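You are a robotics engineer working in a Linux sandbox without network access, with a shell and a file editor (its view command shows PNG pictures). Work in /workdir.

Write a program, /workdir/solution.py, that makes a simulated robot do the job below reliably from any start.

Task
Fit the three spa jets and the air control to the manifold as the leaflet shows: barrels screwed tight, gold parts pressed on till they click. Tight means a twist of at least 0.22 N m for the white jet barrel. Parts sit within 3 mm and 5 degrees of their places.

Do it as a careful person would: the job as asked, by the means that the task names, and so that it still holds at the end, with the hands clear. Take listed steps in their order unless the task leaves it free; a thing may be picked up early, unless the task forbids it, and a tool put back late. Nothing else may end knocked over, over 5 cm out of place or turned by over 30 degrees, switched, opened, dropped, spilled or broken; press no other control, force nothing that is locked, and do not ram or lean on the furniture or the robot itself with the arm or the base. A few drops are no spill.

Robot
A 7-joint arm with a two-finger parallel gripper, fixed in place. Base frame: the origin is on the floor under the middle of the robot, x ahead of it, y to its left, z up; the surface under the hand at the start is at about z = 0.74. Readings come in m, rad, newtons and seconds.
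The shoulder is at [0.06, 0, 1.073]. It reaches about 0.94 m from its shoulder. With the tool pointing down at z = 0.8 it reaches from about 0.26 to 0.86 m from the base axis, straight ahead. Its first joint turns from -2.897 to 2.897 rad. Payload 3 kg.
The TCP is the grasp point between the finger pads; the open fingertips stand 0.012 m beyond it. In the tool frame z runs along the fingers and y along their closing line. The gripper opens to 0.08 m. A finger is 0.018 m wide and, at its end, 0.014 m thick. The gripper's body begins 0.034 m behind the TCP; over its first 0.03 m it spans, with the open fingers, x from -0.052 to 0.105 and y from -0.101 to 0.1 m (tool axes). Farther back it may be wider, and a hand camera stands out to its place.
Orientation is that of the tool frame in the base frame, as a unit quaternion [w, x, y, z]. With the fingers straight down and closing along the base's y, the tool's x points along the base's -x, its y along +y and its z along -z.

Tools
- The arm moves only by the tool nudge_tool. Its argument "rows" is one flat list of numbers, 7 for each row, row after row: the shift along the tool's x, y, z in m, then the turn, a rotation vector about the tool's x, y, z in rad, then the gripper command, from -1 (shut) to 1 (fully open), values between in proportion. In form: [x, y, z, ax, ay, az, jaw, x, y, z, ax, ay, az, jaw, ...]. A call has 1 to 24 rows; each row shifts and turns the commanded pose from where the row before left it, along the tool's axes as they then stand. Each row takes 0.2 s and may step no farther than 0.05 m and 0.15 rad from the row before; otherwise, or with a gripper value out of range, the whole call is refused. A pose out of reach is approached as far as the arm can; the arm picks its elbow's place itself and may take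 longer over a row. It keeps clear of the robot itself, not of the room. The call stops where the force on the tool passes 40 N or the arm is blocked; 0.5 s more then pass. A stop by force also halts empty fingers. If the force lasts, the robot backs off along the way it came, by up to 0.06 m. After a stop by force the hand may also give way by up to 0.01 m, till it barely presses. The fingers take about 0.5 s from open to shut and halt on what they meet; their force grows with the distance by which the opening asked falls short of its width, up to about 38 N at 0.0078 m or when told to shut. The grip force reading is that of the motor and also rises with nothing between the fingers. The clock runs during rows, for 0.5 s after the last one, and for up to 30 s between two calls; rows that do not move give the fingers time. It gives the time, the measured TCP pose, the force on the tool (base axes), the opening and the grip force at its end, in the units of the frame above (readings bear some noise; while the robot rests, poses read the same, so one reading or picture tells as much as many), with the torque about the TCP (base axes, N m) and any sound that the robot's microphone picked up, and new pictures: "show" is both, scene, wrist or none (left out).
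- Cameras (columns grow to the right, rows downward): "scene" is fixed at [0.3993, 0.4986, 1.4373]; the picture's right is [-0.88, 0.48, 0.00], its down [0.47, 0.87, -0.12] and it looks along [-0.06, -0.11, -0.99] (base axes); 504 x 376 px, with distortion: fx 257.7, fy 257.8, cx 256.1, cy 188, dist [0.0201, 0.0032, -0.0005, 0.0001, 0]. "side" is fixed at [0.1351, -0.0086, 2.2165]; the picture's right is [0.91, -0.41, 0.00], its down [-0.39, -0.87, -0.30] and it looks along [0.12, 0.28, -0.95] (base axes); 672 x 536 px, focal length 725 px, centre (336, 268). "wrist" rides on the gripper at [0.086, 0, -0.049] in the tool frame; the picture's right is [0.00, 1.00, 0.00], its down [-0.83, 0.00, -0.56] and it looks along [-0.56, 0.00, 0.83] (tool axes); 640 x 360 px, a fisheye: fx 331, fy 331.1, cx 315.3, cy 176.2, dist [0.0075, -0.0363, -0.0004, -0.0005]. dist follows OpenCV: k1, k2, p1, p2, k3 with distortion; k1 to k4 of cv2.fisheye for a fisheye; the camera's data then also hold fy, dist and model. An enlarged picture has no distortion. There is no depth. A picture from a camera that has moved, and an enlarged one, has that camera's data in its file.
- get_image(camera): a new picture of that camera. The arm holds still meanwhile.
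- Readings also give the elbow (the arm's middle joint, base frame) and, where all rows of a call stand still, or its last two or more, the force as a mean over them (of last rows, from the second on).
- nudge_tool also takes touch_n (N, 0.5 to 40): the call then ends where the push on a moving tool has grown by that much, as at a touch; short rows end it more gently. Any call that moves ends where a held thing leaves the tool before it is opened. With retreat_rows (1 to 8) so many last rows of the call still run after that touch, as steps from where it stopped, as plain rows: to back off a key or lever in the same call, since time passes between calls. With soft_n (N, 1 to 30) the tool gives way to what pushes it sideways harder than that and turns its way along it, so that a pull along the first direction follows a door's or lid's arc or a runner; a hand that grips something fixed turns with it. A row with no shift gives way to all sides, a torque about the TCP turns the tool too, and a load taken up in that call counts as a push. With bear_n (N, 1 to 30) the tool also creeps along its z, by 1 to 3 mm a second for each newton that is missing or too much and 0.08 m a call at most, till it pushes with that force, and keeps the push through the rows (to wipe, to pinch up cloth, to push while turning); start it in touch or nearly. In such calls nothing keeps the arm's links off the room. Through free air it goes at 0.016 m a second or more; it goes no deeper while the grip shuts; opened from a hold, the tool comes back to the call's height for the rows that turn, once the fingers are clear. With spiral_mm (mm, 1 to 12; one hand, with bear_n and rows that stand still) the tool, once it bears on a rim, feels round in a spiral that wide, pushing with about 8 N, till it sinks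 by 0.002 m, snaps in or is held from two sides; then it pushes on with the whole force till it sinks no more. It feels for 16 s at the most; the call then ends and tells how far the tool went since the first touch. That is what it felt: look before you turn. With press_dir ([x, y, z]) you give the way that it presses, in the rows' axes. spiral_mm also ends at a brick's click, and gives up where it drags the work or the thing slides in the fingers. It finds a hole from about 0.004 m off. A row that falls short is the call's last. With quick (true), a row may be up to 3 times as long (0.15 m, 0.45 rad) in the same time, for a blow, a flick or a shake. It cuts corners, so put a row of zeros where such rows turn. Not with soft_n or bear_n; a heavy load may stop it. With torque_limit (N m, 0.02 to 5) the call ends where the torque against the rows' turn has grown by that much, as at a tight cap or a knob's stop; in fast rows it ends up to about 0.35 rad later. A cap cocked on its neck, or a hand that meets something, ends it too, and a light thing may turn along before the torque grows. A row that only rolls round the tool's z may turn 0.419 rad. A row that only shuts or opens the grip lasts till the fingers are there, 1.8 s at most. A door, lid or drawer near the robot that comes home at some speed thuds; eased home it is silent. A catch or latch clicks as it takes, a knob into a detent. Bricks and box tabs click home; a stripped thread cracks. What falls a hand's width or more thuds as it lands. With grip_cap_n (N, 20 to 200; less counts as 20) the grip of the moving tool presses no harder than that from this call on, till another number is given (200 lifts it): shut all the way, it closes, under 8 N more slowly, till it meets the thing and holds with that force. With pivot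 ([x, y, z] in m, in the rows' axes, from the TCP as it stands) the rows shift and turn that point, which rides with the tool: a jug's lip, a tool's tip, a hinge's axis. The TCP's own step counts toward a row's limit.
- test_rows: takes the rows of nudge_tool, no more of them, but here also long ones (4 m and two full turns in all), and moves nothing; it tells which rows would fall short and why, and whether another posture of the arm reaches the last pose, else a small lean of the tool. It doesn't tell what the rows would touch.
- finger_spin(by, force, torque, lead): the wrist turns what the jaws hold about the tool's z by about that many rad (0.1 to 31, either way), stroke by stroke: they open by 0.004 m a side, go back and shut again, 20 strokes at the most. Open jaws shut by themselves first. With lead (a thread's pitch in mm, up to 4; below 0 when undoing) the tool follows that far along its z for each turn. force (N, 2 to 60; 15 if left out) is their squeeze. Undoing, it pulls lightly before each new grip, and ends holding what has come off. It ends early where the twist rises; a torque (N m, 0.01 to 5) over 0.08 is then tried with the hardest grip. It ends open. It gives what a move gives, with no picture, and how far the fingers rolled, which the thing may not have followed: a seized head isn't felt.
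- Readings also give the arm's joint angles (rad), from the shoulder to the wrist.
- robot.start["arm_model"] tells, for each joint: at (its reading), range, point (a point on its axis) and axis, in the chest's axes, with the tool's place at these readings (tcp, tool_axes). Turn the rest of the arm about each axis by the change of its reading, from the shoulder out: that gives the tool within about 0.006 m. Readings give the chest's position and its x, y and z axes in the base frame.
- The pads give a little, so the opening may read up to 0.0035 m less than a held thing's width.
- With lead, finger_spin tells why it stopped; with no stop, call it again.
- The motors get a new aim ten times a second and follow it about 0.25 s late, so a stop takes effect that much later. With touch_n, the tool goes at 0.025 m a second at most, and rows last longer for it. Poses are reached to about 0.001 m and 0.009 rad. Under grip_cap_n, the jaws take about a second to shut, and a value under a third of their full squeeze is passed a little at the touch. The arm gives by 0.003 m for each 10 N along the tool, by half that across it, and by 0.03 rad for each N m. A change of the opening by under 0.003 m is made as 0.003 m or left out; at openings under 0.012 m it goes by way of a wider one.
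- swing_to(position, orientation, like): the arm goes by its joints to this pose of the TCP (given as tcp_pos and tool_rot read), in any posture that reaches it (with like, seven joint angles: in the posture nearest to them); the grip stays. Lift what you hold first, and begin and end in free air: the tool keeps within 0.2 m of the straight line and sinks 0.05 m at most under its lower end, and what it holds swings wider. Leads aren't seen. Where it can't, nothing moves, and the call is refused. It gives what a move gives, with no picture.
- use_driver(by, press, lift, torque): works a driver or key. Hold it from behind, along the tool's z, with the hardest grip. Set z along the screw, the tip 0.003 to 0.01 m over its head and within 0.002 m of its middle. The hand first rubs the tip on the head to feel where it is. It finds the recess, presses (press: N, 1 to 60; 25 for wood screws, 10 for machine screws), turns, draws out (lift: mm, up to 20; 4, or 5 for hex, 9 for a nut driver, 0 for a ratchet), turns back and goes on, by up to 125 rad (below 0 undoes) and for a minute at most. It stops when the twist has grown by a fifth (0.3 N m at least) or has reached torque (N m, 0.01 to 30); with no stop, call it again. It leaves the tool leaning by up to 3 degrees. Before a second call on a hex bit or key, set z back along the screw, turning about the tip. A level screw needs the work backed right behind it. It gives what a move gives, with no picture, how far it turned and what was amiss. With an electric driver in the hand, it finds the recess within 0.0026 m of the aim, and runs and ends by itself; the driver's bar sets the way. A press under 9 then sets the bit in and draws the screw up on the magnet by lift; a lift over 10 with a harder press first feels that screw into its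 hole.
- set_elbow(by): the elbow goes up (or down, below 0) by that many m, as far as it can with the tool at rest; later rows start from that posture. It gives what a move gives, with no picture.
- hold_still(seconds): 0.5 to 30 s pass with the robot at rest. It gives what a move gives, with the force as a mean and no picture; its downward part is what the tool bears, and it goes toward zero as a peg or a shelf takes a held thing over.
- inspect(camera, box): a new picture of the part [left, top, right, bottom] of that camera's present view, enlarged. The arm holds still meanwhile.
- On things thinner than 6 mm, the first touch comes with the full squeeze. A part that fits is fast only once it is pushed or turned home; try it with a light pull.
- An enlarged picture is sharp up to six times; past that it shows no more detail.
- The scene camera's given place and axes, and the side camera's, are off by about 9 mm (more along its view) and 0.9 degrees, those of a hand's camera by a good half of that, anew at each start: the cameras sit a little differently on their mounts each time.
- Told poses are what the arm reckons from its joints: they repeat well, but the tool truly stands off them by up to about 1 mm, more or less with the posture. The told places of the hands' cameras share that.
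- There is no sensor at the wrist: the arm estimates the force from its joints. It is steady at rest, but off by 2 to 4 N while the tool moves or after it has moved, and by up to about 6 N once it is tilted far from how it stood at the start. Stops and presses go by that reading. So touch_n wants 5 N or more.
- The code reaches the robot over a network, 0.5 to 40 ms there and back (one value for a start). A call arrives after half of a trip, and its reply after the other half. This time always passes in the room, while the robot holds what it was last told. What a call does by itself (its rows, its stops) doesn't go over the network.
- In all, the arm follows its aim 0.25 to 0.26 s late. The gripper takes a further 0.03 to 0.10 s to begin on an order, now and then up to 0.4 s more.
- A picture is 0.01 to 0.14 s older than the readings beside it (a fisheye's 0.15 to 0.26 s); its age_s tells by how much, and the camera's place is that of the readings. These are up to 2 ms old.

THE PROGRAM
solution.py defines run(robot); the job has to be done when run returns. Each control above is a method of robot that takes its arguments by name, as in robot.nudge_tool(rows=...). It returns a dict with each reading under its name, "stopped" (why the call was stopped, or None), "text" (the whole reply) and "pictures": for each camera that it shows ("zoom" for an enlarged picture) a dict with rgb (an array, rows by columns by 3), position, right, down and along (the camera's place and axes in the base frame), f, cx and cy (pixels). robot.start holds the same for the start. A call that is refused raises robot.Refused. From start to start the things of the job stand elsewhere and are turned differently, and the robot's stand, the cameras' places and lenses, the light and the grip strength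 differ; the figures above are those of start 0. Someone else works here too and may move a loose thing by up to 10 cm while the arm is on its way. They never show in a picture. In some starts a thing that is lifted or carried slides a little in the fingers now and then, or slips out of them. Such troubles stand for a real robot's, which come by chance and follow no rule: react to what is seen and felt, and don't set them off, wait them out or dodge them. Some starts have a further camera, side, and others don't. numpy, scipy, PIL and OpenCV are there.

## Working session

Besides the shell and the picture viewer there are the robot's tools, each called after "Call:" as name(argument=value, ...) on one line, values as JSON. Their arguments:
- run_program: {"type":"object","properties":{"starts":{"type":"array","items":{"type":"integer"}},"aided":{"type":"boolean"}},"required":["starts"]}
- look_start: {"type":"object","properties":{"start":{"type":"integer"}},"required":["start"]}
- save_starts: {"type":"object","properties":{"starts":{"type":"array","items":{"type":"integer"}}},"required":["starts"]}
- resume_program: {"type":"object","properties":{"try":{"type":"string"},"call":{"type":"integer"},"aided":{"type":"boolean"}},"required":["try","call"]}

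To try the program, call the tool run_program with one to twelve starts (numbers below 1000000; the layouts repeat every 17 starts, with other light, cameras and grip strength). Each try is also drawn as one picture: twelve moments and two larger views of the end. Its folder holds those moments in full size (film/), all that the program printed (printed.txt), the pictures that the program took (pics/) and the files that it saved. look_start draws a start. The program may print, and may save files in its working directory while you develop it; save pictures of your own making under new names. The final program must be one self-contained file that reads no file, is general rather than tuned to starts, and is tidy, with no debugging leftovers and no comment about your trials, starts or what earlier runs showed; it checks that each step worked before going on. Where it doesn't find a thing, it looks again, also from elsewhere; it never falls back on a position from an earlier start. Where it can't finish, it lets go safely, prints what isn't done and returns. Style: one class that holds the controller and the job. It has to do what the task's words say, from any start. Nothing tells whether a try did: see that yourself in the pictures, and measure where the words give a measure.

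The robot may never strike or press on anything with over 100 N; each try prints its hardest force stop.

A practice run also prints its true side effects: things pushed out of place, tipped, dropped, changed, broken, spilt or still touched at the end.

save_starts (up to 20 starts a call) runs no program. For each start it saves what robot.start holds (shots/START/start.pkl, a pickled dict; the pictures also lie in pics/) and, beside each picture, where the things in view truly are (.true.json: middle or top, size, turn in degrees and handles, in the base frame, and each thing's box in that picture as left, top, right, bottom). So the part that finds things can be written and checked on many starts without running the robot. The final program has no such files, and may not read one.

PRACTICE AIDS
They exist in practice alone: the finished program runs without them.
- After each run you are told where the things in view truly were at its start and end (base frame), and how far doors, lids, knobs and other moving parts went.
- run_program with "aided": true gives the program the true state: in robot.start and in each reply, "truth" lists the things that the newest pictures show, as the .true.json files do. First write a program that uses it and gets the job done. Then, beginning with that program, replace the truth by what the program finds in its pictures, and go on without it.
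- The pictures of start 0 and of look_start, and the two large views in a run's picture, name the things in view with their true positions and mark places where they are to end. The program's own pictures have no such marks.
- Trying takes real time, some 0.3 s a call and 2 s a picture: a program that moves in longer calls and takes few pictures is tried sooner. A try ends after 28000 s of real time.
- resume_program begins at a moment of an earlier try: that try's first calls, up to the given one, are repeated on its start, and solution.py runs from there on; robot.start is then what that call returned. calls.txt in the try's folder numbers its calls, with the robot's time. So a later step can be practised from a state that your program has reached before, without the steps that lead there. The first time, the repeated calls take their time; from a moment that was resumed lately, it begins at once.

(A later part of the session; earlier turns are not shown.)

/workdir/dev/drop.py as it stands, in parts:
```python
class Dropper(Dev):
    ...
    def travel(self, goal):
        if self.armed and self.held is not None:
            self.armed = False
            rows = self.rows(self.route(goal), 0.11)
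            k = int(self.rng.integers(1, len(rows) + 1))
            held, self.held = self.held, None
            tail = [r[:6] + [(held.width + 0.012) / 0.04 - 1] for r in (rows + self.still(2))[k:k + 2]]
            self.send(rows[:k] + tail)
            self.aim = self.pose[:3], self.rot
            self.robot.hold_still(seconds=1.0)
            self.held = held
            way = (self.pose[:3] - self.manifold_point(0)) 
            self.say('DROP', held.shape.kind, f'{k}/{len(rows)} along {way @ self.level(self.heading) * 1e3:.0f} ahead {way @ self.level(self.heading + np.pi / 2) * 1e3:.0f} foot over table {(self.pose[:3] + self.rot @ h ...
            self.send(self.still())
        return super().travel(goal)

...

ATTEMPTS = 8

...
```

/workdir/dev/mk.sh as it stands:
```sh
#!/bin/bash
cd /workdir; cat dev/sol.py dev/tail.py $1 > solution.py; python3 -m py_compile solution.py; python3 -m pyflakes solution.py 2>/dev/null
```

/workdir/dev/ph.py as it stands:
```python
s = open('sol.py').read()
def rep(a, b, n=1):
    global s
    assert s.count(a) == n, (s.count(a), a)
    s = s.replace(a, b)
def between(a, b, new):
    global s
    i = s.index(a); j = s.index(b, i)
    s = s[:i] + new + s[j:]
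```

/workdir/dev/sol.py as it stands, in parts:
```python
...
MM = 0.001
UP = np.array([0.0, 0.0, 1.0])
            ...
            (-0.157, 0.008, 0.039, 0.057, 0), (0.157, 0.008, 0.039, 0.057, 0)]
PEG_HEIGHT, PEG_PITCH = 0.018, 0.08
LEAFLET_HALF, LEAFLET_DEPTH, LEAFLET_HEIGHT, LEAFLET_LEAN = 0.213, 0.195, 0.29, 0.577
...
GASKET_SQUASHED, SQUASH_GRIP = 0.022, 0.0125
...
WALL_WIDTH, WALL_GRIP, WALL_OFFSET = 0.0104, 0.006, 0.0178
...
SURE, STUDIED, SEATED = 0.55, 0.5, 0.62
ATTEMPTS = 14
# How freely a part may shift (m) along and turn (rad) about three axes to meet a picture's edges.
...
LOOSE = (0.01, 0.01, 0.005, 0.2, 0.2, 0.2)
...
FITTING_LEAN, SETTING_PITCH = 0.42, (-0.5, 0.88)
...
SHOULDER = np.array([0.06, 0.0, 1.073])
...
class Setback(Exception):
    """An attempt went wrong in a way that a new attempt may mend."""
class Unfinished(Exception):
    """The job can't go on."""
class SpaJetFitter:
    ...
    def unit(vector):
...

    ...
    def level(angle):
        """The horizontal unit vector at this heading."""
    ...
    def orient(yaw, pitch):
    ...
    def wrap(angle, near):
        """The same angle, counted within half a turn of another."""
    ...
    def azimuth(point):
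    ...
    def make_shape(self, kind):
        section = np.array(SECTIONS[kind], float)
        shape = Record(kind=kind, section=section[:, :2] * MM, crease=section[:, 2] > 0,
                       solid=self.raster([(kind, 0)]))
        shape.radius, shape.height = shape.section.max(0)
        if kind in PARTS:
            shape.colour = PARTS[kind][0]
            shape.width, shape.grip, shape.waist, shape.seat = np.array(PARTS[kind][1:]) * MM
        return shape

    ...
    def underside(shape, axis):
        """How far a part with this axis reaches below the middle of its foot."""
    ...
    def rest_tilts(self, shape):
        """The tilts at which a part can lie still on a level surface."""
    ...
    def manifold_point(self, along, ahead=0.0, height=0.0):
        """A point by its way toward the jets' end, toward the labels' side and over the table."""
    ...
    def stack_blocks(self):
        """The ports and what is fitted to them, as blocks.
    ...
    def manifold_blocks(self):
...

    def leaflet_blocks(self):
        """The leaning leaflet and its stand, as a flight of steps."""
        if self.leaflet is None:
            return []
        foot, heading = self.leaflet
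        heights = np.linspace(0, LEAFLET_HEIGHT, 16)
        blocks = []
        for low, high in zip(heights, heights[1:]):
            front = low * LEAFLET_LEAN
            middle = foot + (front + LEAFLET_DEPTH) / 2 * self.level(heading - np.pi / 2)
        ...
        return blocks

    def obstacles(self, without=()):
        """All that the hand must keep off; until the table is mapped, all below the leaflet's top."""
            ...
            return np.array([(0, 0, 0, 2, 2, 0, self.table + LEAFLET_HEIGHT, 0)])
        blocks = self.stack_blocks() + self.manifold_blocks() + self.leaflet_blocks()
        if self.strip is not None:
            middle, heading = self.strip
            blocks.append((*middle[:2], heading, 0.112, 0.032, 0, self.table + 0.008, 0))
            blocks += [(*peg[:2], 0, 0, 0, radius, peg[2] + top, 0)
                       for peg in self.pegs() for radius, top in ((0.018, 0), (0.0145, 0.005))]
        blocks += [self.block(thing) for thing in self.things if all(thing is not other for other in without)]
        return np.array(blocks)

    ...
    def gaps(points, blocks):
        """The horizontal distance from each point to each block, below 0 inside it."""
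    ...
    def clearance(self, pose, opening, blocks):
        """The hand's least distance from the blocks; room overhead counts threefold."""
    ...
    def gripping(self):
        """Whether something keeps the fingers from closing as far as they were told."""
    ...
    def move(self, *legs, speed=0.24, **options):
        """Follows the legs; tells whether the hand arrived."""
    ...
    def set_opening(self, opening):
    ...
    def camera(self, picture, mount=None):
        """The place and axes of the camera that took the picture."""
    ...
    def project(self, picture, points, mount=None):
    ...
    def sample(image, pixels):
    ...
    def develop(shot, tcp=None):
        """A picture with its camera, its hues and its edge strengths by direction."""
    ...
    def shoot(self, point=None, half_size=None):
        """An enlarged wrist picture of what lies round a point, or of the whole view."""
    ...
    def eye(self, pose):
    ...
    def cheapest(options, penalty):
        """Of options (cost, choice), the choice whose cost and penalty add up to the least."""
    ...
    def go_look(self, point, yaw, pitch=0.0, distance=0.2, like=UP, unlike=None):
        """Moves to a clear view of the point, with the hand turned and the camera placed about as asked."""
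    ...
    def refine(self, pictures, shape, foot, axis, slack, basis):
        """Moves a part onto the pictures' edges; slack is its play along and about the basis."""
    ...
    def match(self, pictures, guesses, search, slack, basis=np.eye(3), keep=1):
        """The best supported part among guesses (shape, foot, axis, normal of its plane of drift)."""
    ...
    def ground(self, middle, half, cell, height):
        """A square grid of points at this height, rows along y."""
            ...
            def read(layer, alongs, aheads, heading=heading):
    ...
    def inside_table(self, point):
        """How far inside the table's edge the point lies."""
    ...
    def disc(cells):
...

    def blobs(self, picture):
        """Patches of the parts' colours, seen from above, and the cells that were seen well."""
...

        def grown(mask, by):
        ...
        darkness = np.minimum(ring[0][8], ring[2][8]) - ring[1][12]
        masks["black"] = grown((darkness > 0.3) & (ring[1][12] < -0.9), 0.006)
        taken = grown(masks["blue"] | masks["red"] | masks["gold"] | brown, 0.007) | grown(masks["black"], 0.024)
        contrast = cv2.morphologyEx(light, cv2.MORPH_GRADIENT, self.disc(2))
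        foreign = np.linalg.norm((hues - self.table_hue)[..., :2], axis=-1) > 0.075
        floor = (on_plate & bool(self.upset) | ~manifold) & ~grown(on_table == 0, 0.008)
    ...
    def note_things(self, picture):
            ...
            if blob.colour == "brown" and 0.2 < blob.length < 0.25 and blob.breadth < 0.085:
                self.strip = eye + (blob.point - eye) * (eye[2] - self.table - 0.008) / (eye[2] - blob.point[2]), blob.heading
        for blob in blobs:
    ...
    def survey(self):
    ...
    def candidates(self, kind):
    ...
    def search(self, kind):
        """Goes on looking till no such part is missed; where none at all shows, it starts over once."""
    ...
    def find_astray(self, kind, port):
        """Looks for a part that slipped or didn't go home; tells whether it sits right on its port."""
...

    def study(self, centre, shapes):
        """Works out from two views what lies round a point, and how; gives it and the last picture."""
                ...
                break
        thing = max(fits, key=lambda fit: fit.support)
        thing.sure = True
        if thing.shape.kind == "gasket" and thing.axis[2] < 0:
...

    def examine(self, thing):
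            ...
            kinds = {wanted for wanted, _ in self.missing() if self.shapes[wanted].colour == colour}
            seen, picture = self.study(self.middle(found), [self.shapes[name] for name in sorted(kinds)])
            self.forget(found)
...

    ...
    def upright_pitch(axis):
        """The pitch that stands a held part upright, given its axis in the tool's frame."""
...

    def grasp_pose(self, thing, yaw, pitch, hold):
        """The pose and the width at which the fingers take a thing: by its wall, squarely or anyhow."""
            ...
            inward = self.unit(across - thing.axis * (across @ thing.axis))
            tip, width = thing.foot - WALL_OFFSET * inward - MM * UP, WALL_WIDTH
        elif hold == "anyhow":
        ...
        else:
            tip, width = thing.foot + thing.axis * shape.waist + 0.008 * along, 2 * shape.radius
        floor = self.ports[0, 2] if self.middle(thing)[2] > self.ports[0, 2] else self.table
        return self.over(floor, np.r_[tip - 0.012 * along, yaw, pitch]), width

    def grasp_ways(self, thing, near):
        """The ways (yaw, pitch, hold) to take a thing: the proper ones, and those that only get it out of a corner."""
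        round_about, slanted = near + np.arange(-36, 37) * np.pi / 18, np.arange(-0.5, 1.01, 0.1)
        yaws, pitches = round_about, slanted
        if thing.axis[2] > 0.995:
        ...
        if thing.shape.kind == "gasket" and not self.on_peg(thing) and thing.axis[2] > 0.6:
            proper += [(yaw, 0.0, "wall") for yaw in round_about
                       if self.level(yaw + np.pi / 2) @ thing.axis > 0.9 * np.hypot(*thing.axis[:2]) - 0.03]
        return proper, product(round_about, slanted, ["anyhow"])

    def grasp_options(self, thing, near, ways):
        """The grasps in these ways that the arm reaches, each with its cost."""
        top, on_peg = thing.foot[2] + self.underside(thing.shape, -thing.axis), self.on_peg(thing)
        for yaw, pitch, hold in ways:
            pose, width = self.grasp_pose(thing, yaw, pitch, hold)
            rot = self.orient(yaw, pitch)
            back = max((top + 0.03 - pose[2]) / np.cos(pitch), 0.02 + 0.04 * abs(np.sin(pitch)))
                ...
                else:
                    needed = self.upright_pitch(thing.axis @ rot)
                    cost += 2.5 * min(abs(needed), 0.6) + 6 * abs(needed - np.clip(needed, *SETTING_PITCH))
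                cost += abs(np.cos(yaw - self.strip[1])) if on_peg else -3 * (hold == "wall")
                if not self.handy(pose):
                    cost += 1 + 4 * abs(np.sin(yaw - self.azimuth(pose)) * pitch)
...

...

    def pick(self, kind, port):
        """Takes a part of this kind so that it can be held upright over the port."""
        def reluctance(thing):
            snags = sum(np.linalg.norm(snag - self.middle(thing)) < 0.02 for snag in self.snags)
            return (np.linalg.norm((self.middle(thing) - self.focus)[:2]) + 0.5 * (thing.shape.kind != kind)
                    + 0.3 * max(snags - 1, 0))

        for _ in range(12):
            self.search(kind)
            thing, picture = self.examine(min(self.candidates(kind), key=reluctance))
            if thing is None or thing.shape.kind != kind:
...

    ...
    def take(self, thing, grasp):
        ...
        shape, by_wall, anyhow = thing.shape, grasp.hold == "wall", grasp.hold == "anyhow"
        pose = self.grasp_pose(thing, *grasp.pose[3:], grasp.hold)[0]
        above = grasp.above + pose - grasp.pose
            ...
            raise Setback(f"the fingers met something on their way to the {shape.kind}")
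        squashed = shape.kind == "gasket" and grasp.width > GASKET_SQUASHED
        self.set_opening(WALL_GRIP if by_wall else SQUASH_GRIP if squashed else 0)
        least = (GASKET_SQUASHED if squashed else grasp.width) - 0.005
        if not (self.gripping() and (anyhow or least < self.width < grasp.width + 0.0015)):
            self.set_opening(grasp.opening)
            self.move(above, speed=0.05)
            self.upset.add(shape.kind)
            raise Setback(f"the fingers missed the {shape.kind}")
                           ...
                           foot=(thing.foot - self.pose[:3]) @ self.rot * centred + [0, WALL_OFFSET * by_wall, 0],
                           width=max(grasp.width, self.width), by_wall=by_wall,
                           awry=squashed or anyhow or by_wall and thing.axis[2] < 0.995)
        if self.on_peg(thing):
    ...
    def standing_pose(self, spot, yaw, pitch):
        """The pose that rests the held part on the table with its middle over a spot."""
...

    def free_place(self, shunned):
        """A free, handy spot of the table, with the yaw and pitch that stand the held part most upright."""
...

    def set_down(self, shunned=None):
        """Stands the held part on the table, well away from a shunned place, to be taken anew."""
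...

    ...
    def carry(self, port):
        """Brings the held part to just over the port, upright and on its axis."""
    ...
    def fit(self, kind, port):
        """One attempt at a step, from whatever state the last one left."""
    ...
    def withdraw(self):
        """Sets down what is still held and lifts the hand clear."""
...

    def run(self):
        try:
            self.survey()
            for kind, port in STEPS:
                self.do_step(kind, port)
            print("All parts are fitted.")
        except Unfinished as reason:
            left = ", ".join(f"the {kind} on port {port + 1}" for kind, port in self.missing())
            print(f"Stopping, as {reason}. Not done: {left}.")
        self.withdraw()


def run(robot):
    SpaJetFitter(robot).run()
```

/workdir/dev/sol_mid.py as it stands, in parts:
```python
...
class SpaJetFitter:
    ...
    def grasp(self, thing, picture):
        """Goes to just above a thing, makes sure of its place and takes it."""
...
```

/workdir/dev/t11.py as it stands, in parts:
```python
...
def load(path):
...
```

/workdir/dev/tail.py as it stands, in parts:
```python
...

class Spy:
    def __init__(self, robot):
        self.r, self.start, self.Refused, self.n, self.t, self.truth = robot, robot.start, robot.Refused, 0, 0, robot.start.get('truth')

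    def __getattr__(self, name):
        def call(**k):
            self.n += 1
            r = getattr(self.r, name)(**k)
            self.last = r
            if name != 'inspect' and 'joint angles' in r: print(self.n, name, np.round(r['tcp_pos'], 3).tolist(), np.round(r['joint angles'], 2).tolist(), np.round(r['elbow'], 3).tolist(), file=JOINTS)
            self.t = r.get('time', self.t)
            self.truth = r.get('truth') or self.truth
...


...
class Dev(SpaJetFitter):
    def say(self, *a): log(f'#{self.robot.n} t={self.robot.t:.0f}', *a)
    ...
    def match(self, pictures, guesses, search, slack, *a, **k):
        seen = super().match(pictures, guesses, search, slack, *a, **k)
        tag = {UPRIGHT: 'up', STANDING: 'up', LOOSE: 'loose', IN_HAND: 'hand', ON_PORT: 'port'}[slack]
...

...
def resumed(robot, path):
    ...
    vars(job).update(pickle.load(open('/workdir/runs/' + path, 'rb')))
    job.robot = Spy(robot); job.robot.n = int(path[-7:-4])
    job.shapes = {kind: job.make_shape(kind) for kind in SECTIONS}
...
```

```bash
cd /workdir/dev; cp sol.py sol_v4.py; python3 - <<'EOF'
exec(open('ph.py').read())
# strip blocks, floor
rep('''        blocks = self.stack_blocks() + self.manifold_blocks() + self.leaflet_blocks()
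        if self.strip is not None:
            middle, heading = self.strip
            blocks.append((*middle[:2], heading, 0.112, 0.032, 0, self.table + 0.008, 0))
            blocks += [(*peg[:2], 0, 0, 0, radius, peg[2] + top, 0)
                       for peg in self.pegs() for radius, top in ((0.018, 0), (0.0145, 0.005))]
''','''        blocks = self.stack_blocks() + self.manifold_blocks() + self.strip_blocks() + self.leaflet_blocks()
''')
rep('''    def leaflet_blocks(self):''','''    def strip_blocks(self):
        """The gaskets' strip and its pegs."""
        if self.strip is None:
            return []
        middle, heading = self.strip
        pegs = [(*peg[:2], 0, 0, 0, radius, peg[2] + top, 0)
                for peg in self.pegs() for radius, top in ((0.018, 0), (0.0145, 0.005))]
        return [(*middle[:2], heading, 0.112, 0.032, 0, self.table + STRIP_HEIGHT, 0)] + pegs

    def leaflet_blocks(self):''')
rep("PEG_HEIGHT, PEG_PITCH = 0.018, 0.08","STRIP_HEIGHT, PEG_HEIGHT, PEG_PITCH = 0.008, 0.018, 0.08")
rep("(eye[2] - self.table - 0.008) / (eye[2] - blob.point[2])","(eye[2] - self.table - STRIP_HEIGHT) / (eye[2] - blob.point[2])")
rep("    def grasp_pose(self, thing, yaw, pitch, hold):",'''    def floor_under(self, thing):
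        """The height of the flat top that a thing lies on."""
        flats, centre = np.array(self.manifold_blocks() + self.strip_blocks()[:1]), self.middle(thing)
        under = (self.gaps(centre[None], flats)[0] < thing.shape.radius) & (flats[:, 6] < centre[2])
        return flats[under, 6].max(initial=self.table)

    def grasp_pose(self, thing, floor, yaw, pitch, hold):''')
rep('''        floor = self.ports[0, 2] if self.middle(thing)[2] > self.ports[0, 2] else self.table
''','')
rep("tip, width = thing.foot - WALL_OFFSET * inward - MM * UP, WALL_WIDTH","tip, width = thing.foot - WALL_OFFSET * inward - 0.003 * UP, WALL_WIDTH")
rep("            tip, width = thing.foot + thing.axis * shape.waist + 0.008 * along, 2 * shape.radius\n",
    "            depth = 0.008 if thing.axis[2] > -0.1 else 0.0045\n            tip, width = thing.foot + thing.axis * shape.waist + depth * along, 2 * shape.radius\n")
rep("np.arange(-0.5, 1.01, 0.1)\n        yaws, pitches","np.arange(-0.58, 1.0, 0.08)\n        yaws, pitches")
rep('''            proper += [(yaw, 0.0, "wall") for yaw in round_about
                       if self.level(yaw + np.pi / 2) @ thing.axis > 0.9 * np.hypot(*thing.axis[:2]) - 0.03]
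''','''            proper += product(round_about, [0.0], ["wall"])
''')
rep("        return proper, product(round_about, slanted, [\"anyhow\"])","        return proper, product(round_about, slanted[1::2], [\"anyhow\"])")
rep('''        top, on_peg = thing.foot[2] + self.underside(thing.shape, -thing.axis), self.on_peg(thing)
        for yaw, pitch, hold in ways:
            pose, width = self.grasp_pose(thing, yaw, pitch, hold)
''','''        top, floor = thing.foot[2] + self.underside(thing.shape, -thing.axis), self.floor_under(thing)
        on_peg = self.on_peg(thing)
        for yaw, pitch, hold in ways:
            pose, width = self.grasp_pose(thing, floor, yaw, pitch, hold)
''')
rep('''                else:
                    needed = self.upright_pitch(thing.axis @ rot)
''','''                elif hold == "wall":
                    cost -= 3 + 4 * (thing.axis @ rot[:, 1] - np.hypot(*thing.axis[:2]))
                else:
                    needed = self.upright_pitch(thing.axis @ rot)
''')
rep('''                cost += abs(np.cos(yaw - self.strip[1])) if on_peg else -3 * (hold == "wall")
''','''                if on_peg:
                    cost += abs(np.cos(yaw - self.strip[1]))
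''')
rep("self.grasp_pose(thing, *grasp.pose[3:], grasp.hold)[0]","self.grasp_pose(thing, self.floor_under(thing), *grasp.pose[3:], grasp.hold)[0]")
between('''        squashed = shape.kind == "gasket" and grasp.width > GASKET_SQUASHED''','''            self.set_opening(grasp.opening)
            self.move(above, speed=0.05)
            self.upset''','''        squashed = shape.kind == "gasket" and grasp.width > GASKET_SQUASHED
        makeshift = anyhow or by_wall and thing.axis[2] < 0.995
        self.set_opening(SQUASH_GRIP if squashed else WALL_GRIP if by_wall and thing.axis[2] > 0.95 else 0)
        least = (GASKET_SQUASHED if squashed else grasp.width) - 0.005
        if not (self.gripping() and (makeshift or least < self.width < grasp.width + 0.0015)):
''')
rep('''by_wall=by_wall,
                           awry=squashed or anyhow or by_wall and thing.axis[2] < 0.995)''','''by_wall=by_wall, awry=squashed or makeshift)''')

# set-down
between('''    def free_place(self, shunned):''','''    def set_down(self''','''    def setting_pitch(self):
        """The pitch at which the held part is best set down, and whether it will then stand."""
        held = self.held
        needed = self.upright_pitch(held.axis) if abs(held.axis[1]) < 0.5 else 0.0
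        steepest = np.clip(needed, SETTING_PITCH[0] - 0.15, SETTING_PITCH[1] + 0.15)

        def body_clear(pitch):
            pose = self.standing_pose(self.pose, 0, pitch)
            return pose[2] + (self.body @ self.orient(0, pitch)[2]).min() > self.table + 0.006

        pitch = next(filter(body_clear, np.linspace(steepest, 0, 60)), 0.0)
        stands = np.arccos((self.orient(0, pitch) @ held.axis)[2]) < held.shape.tipping + 0.1
        return pitch if stands or held.axis[2] > 0.7 else 0.0, stands

    def free_place(self, shunned):
        """A free, handy spot of the table, with a yaw and pitch; a part that will lie is turned for the next grasp."""
        held, blocks = self.held, self.obstacles()
        pitch, stands = self.setting_pitch()
        spots = self.ground(self.manifold_point(0), 0.6, 0.03, self.table).reshape(-1, 3)
        if shunned is not None:
            spots = spots[np.linalg.norm(spots - shunned, axis=1) > 0.24]
        options = []
        for spot, free in zip(spots, self.gaps(spots, blocks).min(1) - held.shape.radius):
            if free > 0.035 and self.inside_table(spot) > 0.07 and 0.36 < np.hypot(*(spot - SHOULDER)[:2]) < 0.74:
                cost = (4 * np.linalg.norm((spot - self.pose[:3])[:2]) + 20 * max(0.06 - free, 0)
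                        + 0.5 * max(self.troubles(spot, 0.06) - 2, 0))
                options += [(cost + 0.25 * abs(turn), (spot, self.pose[3] + turn, pitch))
                            for turn in np.arange(-12, 13) * np.pi / 6]

        def hindrance(*poses):
            clear = all(map(self.handy, poses)) and all(
                self.clearance(pose, held.width + 0.012, blocks) > 0.015 for pose in poses)
            return 0 if clear else np.inf

        def next_grasp(spot, yaw, pitch):
            top = self.orient(yaw, pitch) @ held.axis
            yaw = self.wrap(np.arctan2(-top[1], -top[0]), self.azimuth(spot) + 0.8)
            return np.r_[spot + 0.02 * UP, yaw, SETTING_PITCH[0]]

        place = None
        if not stands:
            place = self.cheapest(options, lambda place: hindrance(next_grasp(*place), self.standing_pose(*place)))
        place = place or self.cheapest(options, lambda place: hindrance(self.standing_pose(*place)))
        if place is None:
            raise Setback(f"there is no free spot for the {held.shape.kind}")
        return place

''')
rep('''        shape.radius, shape.height = shape.section.max(0)
''','''        shape.radius, shape.height = shape.section.max(0)
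        shape.tipping = np.arctan2(shape.section[shape.section[:, 1] == 0, 0].max(), 0.48 * shape.height)
''')
rep('''            snags = sum(np.linalg.norm(snag - self.middle(thing)) < 0.02 for snag in self.snags)
''','')
rep("+ 0.3 * max(snags - 1, 0))","+ 0.3 * max(self.troubles(self.middle(thing), 0.02) - 1, 0))")
rep('''    def pick(self, kind, port):''','''    def troubles(self, place, within):
        """How often a part was tried near this place in this step."""
        return sum(np.linalg.norm((snag - place)[:2]) < within for snag in self.snags)

    def pick(self, kind, port):''')
rep('''        for _ in range(12):
            self.search(kind)
''','''        for _ in range(10):
            if len(self.snags) > 2 * ATTEMPTS:
                raise Unfinished(f"no {kind} could be taken")
            self.search(kind)
''')
rep("ATTEMPTS = 14","ATTEMPTS = 12")

# study with a hint, finer for gaskets
between('''    def study(self, centre, shapes):''','''        thing = max(fits, key=lambda fit: fit.support)
        thing.sure = True''','''    def attitudes(self, centre, shapes, leaning):
        """Guesses at how one of these parts lies round a point: at rest on a flat top, or leaning."""
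        for shape in shapes:
            tilts = np.arange(1, 11) * (0.15 if shape.kind == "gasket" else 0.29) if leaning else self.rest_tilts(shape)
            for tilt in tilts:
                for heading in np.arange(24 if 0.03 < tilt < 3.11 else 1) * np.pi / 12:
                    axis = np.cos(tilt) * UP + np.sin(tilt) * self.level(heading)
                    yield shape, centre - axis * shape.height / 2, axis, UP

    def study(self, centre, shapes, hints=()):
        """Works out from two views what lies round a point, and how; gives it and the last picture."""
        pictures = [self.shoot(centre, 0.055)]
        self.go_look(centre, self.pose[3], unlike=self.unit(self.eye(self.pose) - centre))
        pictures.append(self.shoot(centre, 0.055))
        fits = [self.refine(pictures, hint.shape, hint.foot, hint.axis, LOOSE, np.eye(3)) for hint in hints]
        for leaning in (False, True):
            fits.append(self.match(pictures, self.attitudes(centre, shapes, leaning), 0.025, LOOSE, keep=6))
            if fits[-1].support > 0.7:
                break
''')
rep("[self.shapes[name] for name in sorted(kinds)])","[self.shapes[name] for name in sorted(kinds)], [thing])")

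# tilted gaskets
rep('''        masks["black"] = grown((darkness > 0.3) & (ring[1][12] < -0.9), 0.006)
''','''        masks["black"] = grown((darkness > 0.3) & (ring[1][12] < -0.9), 0.006)
        if "gasket" in self.upset:
            masks["black"] |= self.dark_loops(light, cell)
''')
rep('''    def blobs(self, picture):''','''    def dark_loops(self, light, cell):
        """The middles of black bands as long as a gasket is wide, however it is tilted."""
        band = (cv2.morphologyEx(light, cv2.MORPH_BLACKHAT, self.disc(0.008 / cell)) > 0.3) & (light < -1.2)
        band = cv2.morphologyEx(band.astype(np.uint8), cv2.MORPH_OPEN, self.disc(1))
        middles = np.zeros_like(band)
        for contour in cv2.findContours(band, cv2.RETR_EXTERNAL, cv2.CHAIN_APPROX_NONE)[0]:
            middle, sides, _ = cv2.minAreaRect(contour)
            if 0.034 < max(sides) * cell < 0.066 and min(sides) * cell > 0.012:
                cv2.circle(middles, np.round(middle).astype(int), 5, 1, -1)
        return middles > 0

    def blobs(self, picture):''')
open('sol.py','w').write(s)
s=open('tail.py').read()
rep("        seen = super().match(pictures, guesses, search","        guesses = list(guesses)\n        seen = super().match(pictures, guesses, search")
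open('tail.py','w').write(s)
EOF
cat > t22.py <<'EOF'
from t11 import *
import json,os
from PIL import Image
w=json.load(open('/workdir/start0/pics/000_wrist.json'))
m0=(np.array(w['position'])-[0.182,0.4518,1.0681])@np.array([w['right'],w['down'],w['along']]).T
def pic(j,path):
    s=json.load(open(path[:-4]+'.json')); s['rgb']=np.array(Image.open(path).convert('RGB')); A=np.array([s['right'],s['down'],s['along']]).T
    return j.develop(s,np.array(s['position'])-A@m0)
if __name__=='__main__':
  for run,st,lo,hi in (('046_start29',117,117,200),('046_start23',221,221,275),('046_start19',187,187,192)):
    j=load(f'/workdir/runs/{run}/state{st:03d}.pkl')
    for n in range(lo,hi):
        p=f'/workdir/runs/{run}/pics/{n:03d}_zoom.png'
        if not os.path.exists(p): continue
        P=pic(j,p)
        if P.f>500: continue
        out=[]
        for up in (set(),{'gasket'}):
            j.upset=up; out.append([tuple((b.point[:2]*1e3).astype(int).tolist()) for b in j.blobs(P)[0] if b.colour=='black'])
        if out[1]: print(run[-2:],n,*out)
EOF
timeout 300 python3 t22.py
```

```text
29 128 [(196, 656)] [(200, 656)]
29 143 [(356, 712)] [(350, 714)]
29 145 [(355, 711), (262, 606)] [(355, 711), (262, 606)]
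29 153 [(355, 711)] [(355, 711)]
29 155 [(355, 710)] [(355, 710)]
29 184 [(356, 711)] [(356, 711)]
29 186 [(357, 711)] [(357, 711)]
29 188 [(356, 711)] [(356, 711)]
29 190 [(355, 712)] [(355, 712)]
29 193 [(356, 710)] [(356, 710)]
29 195 [(356, 711)] [(356, 711)]
29 197 [(356, 711)] [(356, 711)]
23 223 [(531, 247)] [(531, 247)]
23 228 [(529, 251)] [(529, 251)]
23 243 [(614, 405)] [(614, 405)]
23 259 [] [(620, 175)]
19 187 [(329, 597)] [(329, 597)]
```

```bash
cd /workdir/dev; cat > t23.py <<'EOF'
from t22 import *
tiles=[]
for run,st,n,pt in (('046_start29',117,155,(.259,.609)),('046_start29',117,118,(.259,.609)),('046_start29',117,157,(.259,.609)),('046_start29',117,159,(.259,.609)),('046_start29',117,120,(.259,.609)),('046_start23',221,228,(.645,.162)),('046_start23',221,223,(.636,.24))):
    j=load(f'/workdir/runs/{run}/state{st:03d}.pkl'); p=f'/workdir/runs/{run}/pics/{n:03d}_zoom.png'
    if not os.path.exists(p): continue
    P=pic(j,p); eye=j.camera(P)[0]; cell=1.5*MM; drop=eye[2]-j.table-.02
    grid=j.ground(pt,.09,cell,j.table+.02); hues=j.sample(cv2.GaussianBlur(P.hues,(0,0),max(.5,.4*cell*P.f/drop)),j.project(P,grid)); light=(hues-j.white_hue)[...,2]
    bh=cv2.morphologyEx(light,cv2.MORPH_BLACKHAT,j.disc(.008/cell))
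    rgb=j.sample(P.rgb,j.project(P,grid)); g=lambda a:np.repeat(np.clip(a,0,255)[...,None],3,2)
    tiles.append(np.vstack([rgb,g(255+light*100),g(bh*255),g(255*((bh>.3)&(light<-1.2)))]))
    print(n,round(drop,2),np.linalg.norm(eye[:2]-pt)/drop,np.percentile(light,[.5,2,5,50]))
Image.fromarray(np.hstack(tiles).astype('u1')).resize((len(tiles)*200,800)).save('/tmp/m.png')
EOF
python3 t23.py
```

```text
155 0.41 0.2673375645501546 [-1.34 -1.2  -1.02 -0.51]
157 0.15 1.8775521042406889 [-1.25 -1.13 -1.   -0.17]
228 0.2 0.569796315029074 [-1.3  -1.07 -0.77  0.06]
223 0.41 0.8098583361591559 [-1.17 -1.02 -0.67 -0.31]
```

View /tmp/m.png

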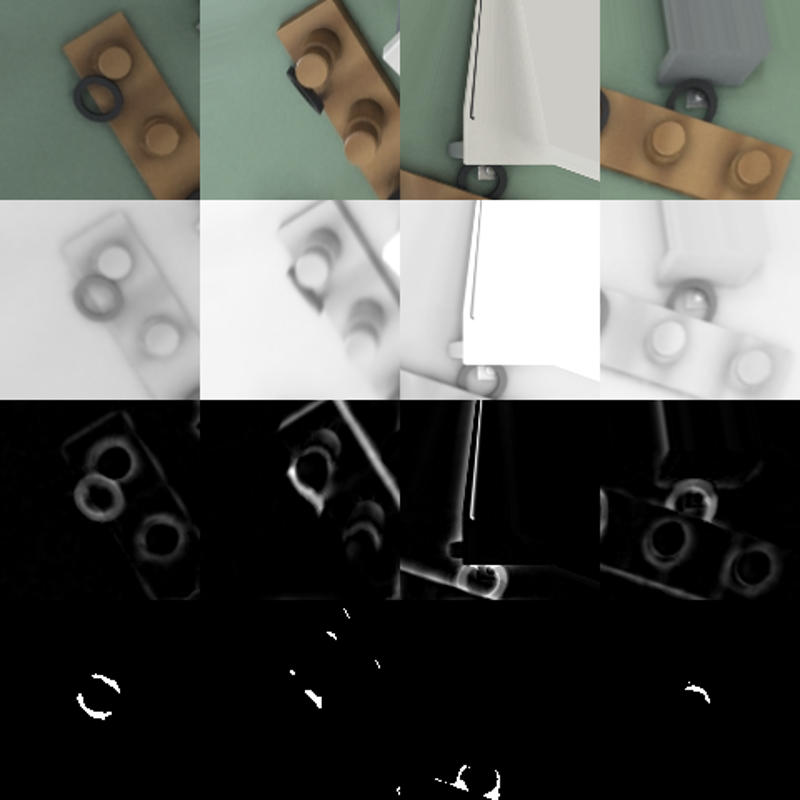

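```bash
cd /workdir/dev; python3 - <<'EOF'
exec(open('ph.py').read())
rep("self.dark_loops(light, cell)","self.dark_loops(light + np.maximum(np.maximum(red, blue), 0), cell)")
rep("> 0.3) & (light < -1.2)","> 0.22) & (light < -0.92)")
open('sol.py','w').write(s)
EOF
sed -i 's/light=(hues-j.white_hue)\[...,2\]/h=hues-j.white_hue; light=h[...,2]+np.maximum(h[...,:2].max(-1),0)/; s/(bh>.3)&(light<-1.2)/(bh>.22)\&(light<-.92)/' t23.py; sed -i "s/117,118,/117,116,/; s/117,159,/117,145,/; s/117,120,/117,153,/" t23.py; python3 t23.py; timeout 300 python3 t22.py
```

```text
155 0.41 0.2673375645501546 [-1.3  -1.16 -0.85 -0.45]
116 0.08 1.4378761163119502 [-1.45 -1.41 -1.36 -0.46]
157 0.15 1.8775521042406889 [-1.17 -1.01 -0.81 -0.15]
145 0.41 0.07519767895143264 [-1.04 -0.92 -0.64 -0.29]
153 0.41 0.18980007594339804 [-1.11 -0.95 -0.71 -0.32]
228 0.2 0.569796315029074 [-1.28 -1.06 -0.76  0.07]
223 0.41 0.8098583361591559 [-1.12 -0.99 -0.64 -0.24]
29 128 [(196, 656)] [(196, 656)]
29 143 [(356, 712)] [(356, 712)]
29 145 [(355, 711), (262, 606)] [(355, 711), (259, 608)]
29 153 [(355, 711)] [(355, 711), (260, 606), (470, 513)]
29 155 [(355, 710)] [(355, 710), (258, 605)]
29 184 [(356, 711)] [(356, 711), (259, 607)]
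29 186 [(357, 711)] [(357, 711), (258, 607)]
29 188 [(356, 711)] [(356, 711), (260, 605)]
29 190 [(355, 712)] [(355, 712), (259, 607)]
29 193 [(356, 710)] [(356, 710)]
29 195 [(356, 711)] [(356, 711), (257, 606)]
29 197 [(356, 711)] [(356, 711), (464, 522)]
23 223 [(531, 247)] [(535, 247), (636, 235)]
23 228 [(529, 251)] [(533, 249), (602, 227)]
23 243 [(614, 405)] [(612, 405)]
23 259 [] [(620, 175)]
19 187 [(329, 597)] [(329, 597)]
```

View /tmp/m.png

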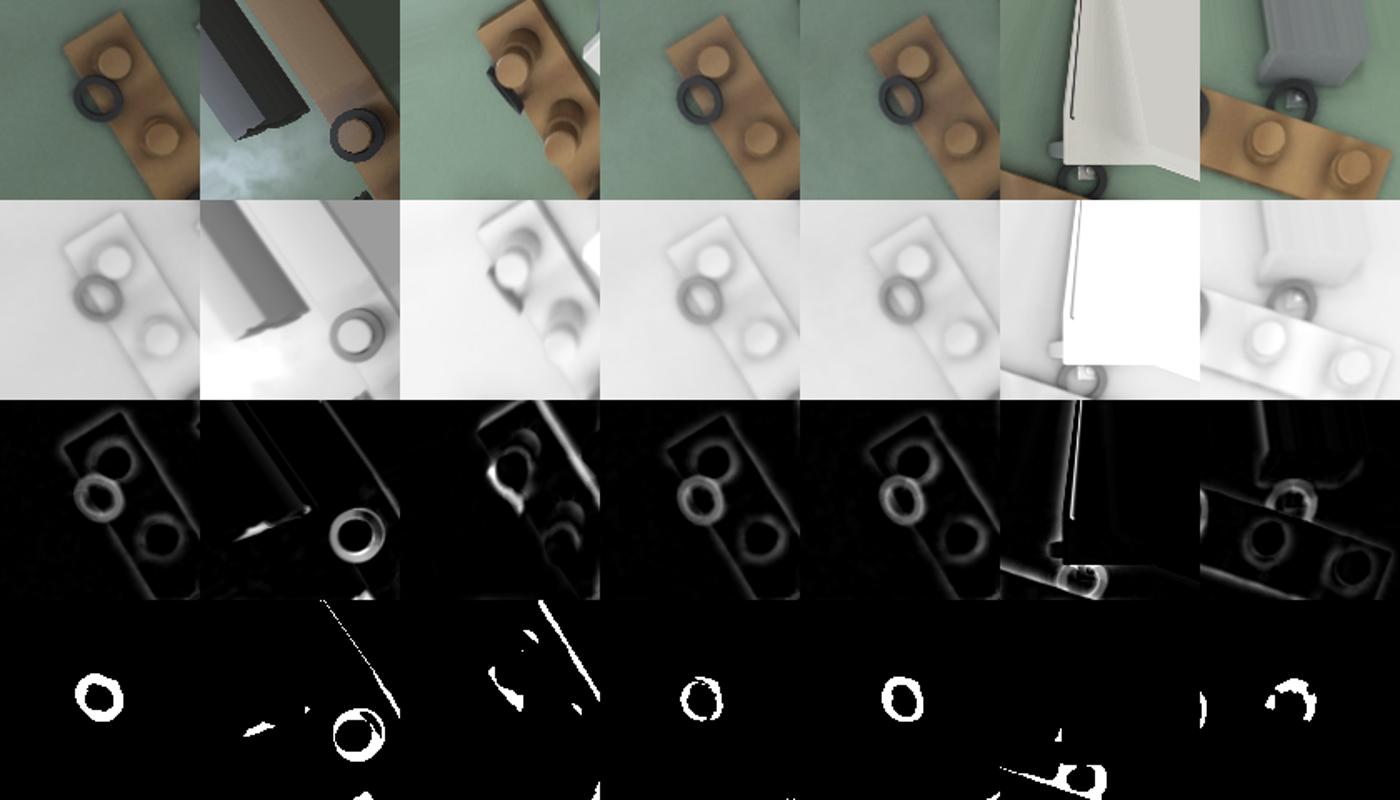

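```bash
cd /workdir/dev; python3 - <<'EOF'
exec(open('ph.py').read())
rep("> 0.22) & (light < -0.92)","> 0.25) & (light < -0.82)")
open('sol.py','w').write(s)
s=open('tail.py').read()
rep("            self.n += 1\n","            self.n += 1\n            if self.n > self.cap:\n                self.cap += 40\n                raise Unfinished('CAP')\n")
rep("class Spy:\n","class Spy:\n    cap = 800\n\n")
rep("    job.robot = Spy(robot); job.robot.n = int(path[-7:-4])","    job.robot = Spy(robot); job.robot.n = int(path[-7:-4]); job.robot.cap = job.robot.n + 200")
open('tail.py','w').write(s)
s=open('drop.py').read()
i=s.index("    def run(self):"); j=s.index("ATTEMPTS = 8")
s=s[:i]+'''    def run(self):
        self.dropped, self.lost = set(), {}
        self.rng = np.random.default_rng(int(abs(self.robot.start['pictures']['scene']['position'][0]) * 1e4))
        self.survey()
        for kind, port in TESTS:
            self.robot.cap = self.robot.n + 130
            self.focus, self.looks, self.snags, self.bumps = self.ports[port], None, [], []
            self.say('=====', kind, port)
            try:
                for attempt in range(8):
                    try:
                        pickle.dump({k: v for k, v in vars(self).items() if k not in ('robot', 'survey', 'looks')}, open(f'state{self.robot.n:03d}.pkl', 'wb'))
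                        if self.astray is not None: self.find_astray(kind, port)
                        if self.held is None: self.pick(kind, port)
                        if (kind, port) not in self.dropped: self.carry(port)
                        self.set_down(self.manifold_point(0))
                        self.say('OK', kind, port); break
                    except (Setback, self.robot.Refused) as e:
                        self.say('SETBACK', e)
                else: raise Unfinished('attempts')
            except Unfinished as e:
                self.say('FAILED', kind, port, e); self.astray = None; self.robot.cap = self.robot.n + 40
                lost = min(self.candidates(kind), key=lambda t: np.linalg.norm(self.middle(t) - self.focus), default=None)
                if self.held is not None:
                    try: self.set_down()
                    except Setback: pass
                self.lost[kind] = self.lost.get(kind, 0) + 1
        self.withdraw()


TESTS = [('spout', 1), ('nozzle', 2), ('spool', 0), ('barrel', 3), ('gasket', 2), ('spout', 3)]
'''+s[j:]
s=s.replace("k = int(self.rng.integers(1, len(rows) + 1))","k = int(self.rng.integers(1, max(2, int(0.7 * len(rows)))))")
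open('drop2.py','w').write(s)
EOF
cd ..; for r in 19 21 23 29; do stat -c '%y' runs/046_start$r/state02*.pkl runs/046_start$r/log.txt | cut -c12-19 | tr '\n' ' '; echo; done; dev/mk.sh dev/drop2.py
```

```text
19:12:17 20:57:50 
19:12:10 20:53:24 
19:12:11 20:26:01 
19:12:14 23:15:55 
```

Call:
run_program(starts=[21,29,25,30], aided=true)

```text
start 21: the program ran to its end; ended at 774 s after 368 calls; force stops 0; side effects: none; picture: runs/047_start21/film.png
truly, at the start (base frame, m): black gasket middle [0.149, 0.538, 0.76], turned -42.0 degrees; blue nozzle middle [0.37, 0.588, 0.754], turned 64.0 degrees; silver ball spout middle [0.521, 0.127, 0.756], turned -97.0 degrees; black gasket middle [0.203, 0.598, 0.76], turned -42.0 degrees; blue nozzle middle [-0.109, 0.615, 0.754], turned 30.0 degrees; silver ball spout middle [0.606, 0.242, 0.756], turned 76.0 degrees; black gasket middle [0.257, 0.657, 0.76], turned -42.0 degrees; blue nozzle middle [0.108, 0.809, 0.754], turned -163.0 degrees; silver ball spout middle [0.741, 0.229, 0.756], turned 26.0 degrees; red air spool middle [0.536, 0.278, 0.76], turned -4.0 degrees; white jet barrel middle [-0.047, 0.653, 0.763], turned -25.0 degrees; gold face ring middle [0.414, 0.465, 0.752], turned 105.0 degrees; white jet barrel middle [0.077, 0.747, 0.763], turned -30.0 degrees; gold face ring middle [0.393, 0.247, 0.752], turned -90.0 degrees; white jet barrel middle [0.024, 0.572, 0.763], turned 179.0 degrees; gold face ring middle [0.656, 0.33, 0.752], turned -88.0 degrees
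truly, at the end (base frame, m): black gasket middle [0.157, 0.552, 0.761], turned -39.0 degrees; blue nozzle middle [-0.13, 0.691, 0.754], turned -26.0 degrees; silver ball spout middle [0.373, 0.282, 0.752], turned -134.0 degrees; black gasket middle [0.224, 0.561, 0.75], turned -26.0 degrees; blue nozzle middle [-0.109, 0.615, 0.754], turned 30.0 degrees; silver ball spout middle [0.651, 0.031, 0.756], turned 30.0 degrees; black gasket middle [0.11, 0.451, 0.742], turned -128.0 degrees; blue nozzle middle [0.108, 0.809, 0.754], turned -163.0 degrees; silver ball spout middle [0.741, 0.241, 0.756], turned 27.0 degrees; red air spool middle [0.561, 0.211, 0.76], turned 44.0 degrees; white jet barrel middle [-0.047, 0.653, 0.763], turned -25.0 degrees; gold face ring middle [0.414, 0.465, 0.752], turned 105.0 degrees; white jet barrel middle [0.086, 0.742, 0.763], turned -60.0 degrees; gold face ring middle [0.394, 0.247, 0.752], turned -90.0 degrees; white jet barrel middle [0.034, 0.572, 0.763], turned -10.0 degrees; gold face ring middle [0.656, 0.33, 0.752], turned -88.0 degrees

start 29: the program ran to its end; ended at 699 s after 341 calls; force stops 0; side effects: none; picture: runs/047_start29/film.png
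truly, at the start (base frame, m): black gasket middle [0.273, 0.577, 0.76], turned -32.0 degrees; blue nozzle middle [0.353, 0.829, 0.754], turned 135.0 degrees; silver ball spout middle [0.526, 0.267, 0.756], turned -140.0 degrees; black gasket middle [0.315, 0.645, 0.76], turned -32.0 degrees; blue nozzle middle [0.111, 0.801, 0.754], turned 1.0 degrees; silver ball spout middle [0.481, 0.517, 0.756], turned 159.0 degrees; black gasket middle [0.357, 0.713, 0.76], turned -32.0 degrees; blue nozzle middle [0.412, 0.592, 0.754], turned -121.0 degrees; silver ball spout middle [0.574, 0.095, 0.756], turned 144.0 degrees; red air spool middle [0.735, 0.228, 0.76], turned 65.0 degrees; white jet barrel middle [0.226, 0.771, 0.763], turned 11.0 degrees; gold face ring middle [0.712, -0.014, 0.752], turned -9.0 degrees; white jet barrel middle [0.088, 0.619, 0.763], turned 16.0 degrees; gold face ring middle [0.674, 0.144, 0.752], turned -65.0 degrees; white jet barrel middle [0.467, 0.641, 0.763], turned -165.0 degrees; gold face ring middle [0.438, 0.329, 0.752], turned 165.0 degrees
truly, at the end (base frame, m): black gasket middle [0.522, 0.182, 0.742], turned 6.0 degrees; blue nozzle middle [0.353, 0.829, 0.754], turned 135.0 degrees; silver ball spout middle [0.251, 0.45, 0.756], turned -24.0 degrees; black gasket middle [0.307, 0.636, 0.76], turned -32.0 degrees; blue nozzle middle [0.111, 0.801, 0.754], turned 1.0 degrees; silver ball spout middle [0.761, 0.091, 0.756], turned 91.0 degrees; black gasket middle [0.348, 0.702, 0.76], turned -32.0 degrees; blue nozzle middle [0.041, 0.721, 0.754], turned 177.0 degrees; silver ball spout middle [0.574, 0.095, 0.756], turned 144.0 degrees; red air spool middle [0.703, 0.241, 0.76], turned 65.0 degrees; white jet barrel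 middle [0.226, 0.771, 0.763], turned 11.0 degrees; gold face ring middle [0.712, -0.014, 0.752], turned -9.0 degrees; white jet barrel middle [0.088, 0.619, 0.763], turned 16.0 degrees; gold face ring middle [0.674, 0.144, 0.752], turned -65.0 degrees; white jet barrel middle [0.161, 0.691, 0.763], turned -157.0 degrees; gold face ring middle [0.424, 0.399, 0.752], turned 158.0 degrees

start 25: the program ran to its end; ended at 518 s after 285 calls; force stops 0; side effects: none; picture: runs/047_start25/film.png
truly, at the start (base frame, m): black gasket middle [0.157, 0.462, 0.76], turned -32.0 degrees; blue nozzle middle [-0.045, 0.646, 0.754], turned 68.0 degrees; silver ball spout middle [0.598, -0.088, 0.756], turned 149.0 degrees; black gasket middle [0.199, 0.529, 0.76], turned -32.0 degrees; blue nozzle middle [0.282, 0.365, 0.754], turned 114.0 degrees; silver ball spout middle [0.743, 0.054, 0.756], turned 124.0 degrees; black gasket middle [0.242, 0.597, 0.76], turned -32.0 degrees; blue nozzle middle [0.198, 0.376, 0.754], turned -122.0 degrees; silver ball spout middle [0.378, 0.219, 0.756], turned -83.0 degrees; red air spool middle [0.587, 0.063, 0.76], turned 114.0 degrees; white jet barrel middle [0.318, 0.671, 0.763], turned 74.0 degrees; gold face ring middle [0.685, -0.069, 0.752], turned 11.0 degrees; white jet barrel middle [0.124, 0.614, 0.763], turned 56.0 degrees; gold face ring middle [0.655, 0.245, 0.752], turned 4.0 degrees; white jet barrel middle [0.225, 0.735, 0.763], turned -4.0 degrees; gold face ring middle [0.657, 0.11, 0.752], turned 140.0 degrees
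truly, at the end (base frame, m): black gasket middle [0.176, 0.459, 0.761], turned -30.0 degrees; blue nozzle middle [-0.045, 0.646, 0.754], turned 68.0 degrees; silver ball spout middle [0.598, -0.088, 0.756], turned 149.0 degrees; black gasket middle [0.061, 0.499, 0.742], turned -62.0 degrees; blue nozzle middle [0.12, 0.71, 0.754], turned 138.0 degrees; silver ball spout middle [0.743, 0.054, 0.756], turned 124.0 degrees; black gasket middle [0.243, 0.6, 0.76], turned -26.0 degrees; blue nozzle middle [0.198, 0.376, 0.754], turned -122.0 degrees; silver ball spout middle [0.451, 0.11, 0.756], turned -82.0 degrees; red air spool middle [0.751, 0.26, 0.76], turned 4.0 degrees; white jet barrel middle [0.328, 0.677, 0.763], turned 66.0 degrees; gold face ring middle [0.685, -0.069, 0.752], turned 11.0 degrees; white jet barrel middle [0.124, 0.614, 0.763], turned 56.0 degrees; gold face ring middle [0.655, 0.245, 0.752], turned 4.0 degrees; white jet barrel middle [0.225, 0.735, 0.763], turned -4.0 degrees; gold face ring middle [0.657, 0.11, 0.752], turned 140.0 degrees

start 30: the program ran to its end; ended at 740 s after 382 calls; force stops 0; side effects: none; picture: runs/047_start30/film.png
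truly, at the start (base frame, m): black gasket middle [0.313, 0.488, 0.76], turned -40.0 degrees; blue nozzle middle [0.363, 0.213, 0.754], turned 20.0 degrees; silver ball spout middle [0.697, 0.263, 0.756], turned 101.0 degrees; black gasket middle [0.364, 0.549, 0.76], turned -40.0 degrees; blue nozzle middle [0.326, 0.282, 0.754], turned 156.0 degrees; silver ball spout middle [0.695, 0.336, 0.756], turned -80.0 degrees; black gasket middle [0.416, 0.61, 0.76], turned -40.0 degrees; blue nozzle middle [0.197, 0.534, 0.754], turned 139.0 degrees; silver ball spout middle [0.774, 0.065, 0.756], turned 160.0 degrees; red air spool middle [0.491, 0.13, 0.76], turned 37.0 degrees; white jet barrel middle [0.222, 0.627, 0.763], turned 161.0 degrees; gold face ring middle [0.814, 0.361, 0.752], turned -97.0 degrees; white jet barrel middle [0.152, 0.694, 0.763], turned -116.0 degrees; gold face ring middle [0.604, 0.035, 0.752], turned -169.0 degrees; white jet barrel middle [0.258, 0.354, 0.763], turned 137.0 degrees; gold face ring middle [0.828, 0.113, 0.752], turned -17.0 degrees
truly, at the end (base frame, m): black gasket middle [0.315, 0.49, 0.76], turned -53.0 degrees; blue nozzle middle [0.363, 0.213, 0.754], turned 20.0 degrees; silver ball spout middle [0.732, 0.2, 0.756], turned 86.0 degrees; black gasket middle [0.312, 0.681, 0.742], turned 72.0 degrees; blue nozzle middle [0.191, 0.44, 0.754], turned 156.0 degrees; silver ball spout middle [0.672, -0.04, 0.756], turned 55.0 degrees; black gasket middle [0.421, 0.611, 0.76], turned -44.0 degrees; blue nozzle middle [0.197, 0.534, 0.754], turned 139.0 degrees; silver ball spout middle [0.774, 0.065, 0.756], turned 160.0 degrees; red air spool middle [0.552, 0.11, 0.76], turned -80.0 degrees; white jet barrel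 middle [0.222, 0.627, 0.763], turned 161.0 degrees; gold face ring middle [0.814, 0.361, 0.752], turned -97.0 degrees; white jet barrel middle [0.152, 0.694, 0.763], turned -116.0 degrees; gold face ring middle [0.604, 0.035, 0.752], turned -169.0 degrees; white jet barrel middle [0.105, 0.533, 0.763], turned 130.0 degrees; gold face ring middle [0.828, 0.113, 0.752], turned -17.0 degrees
```

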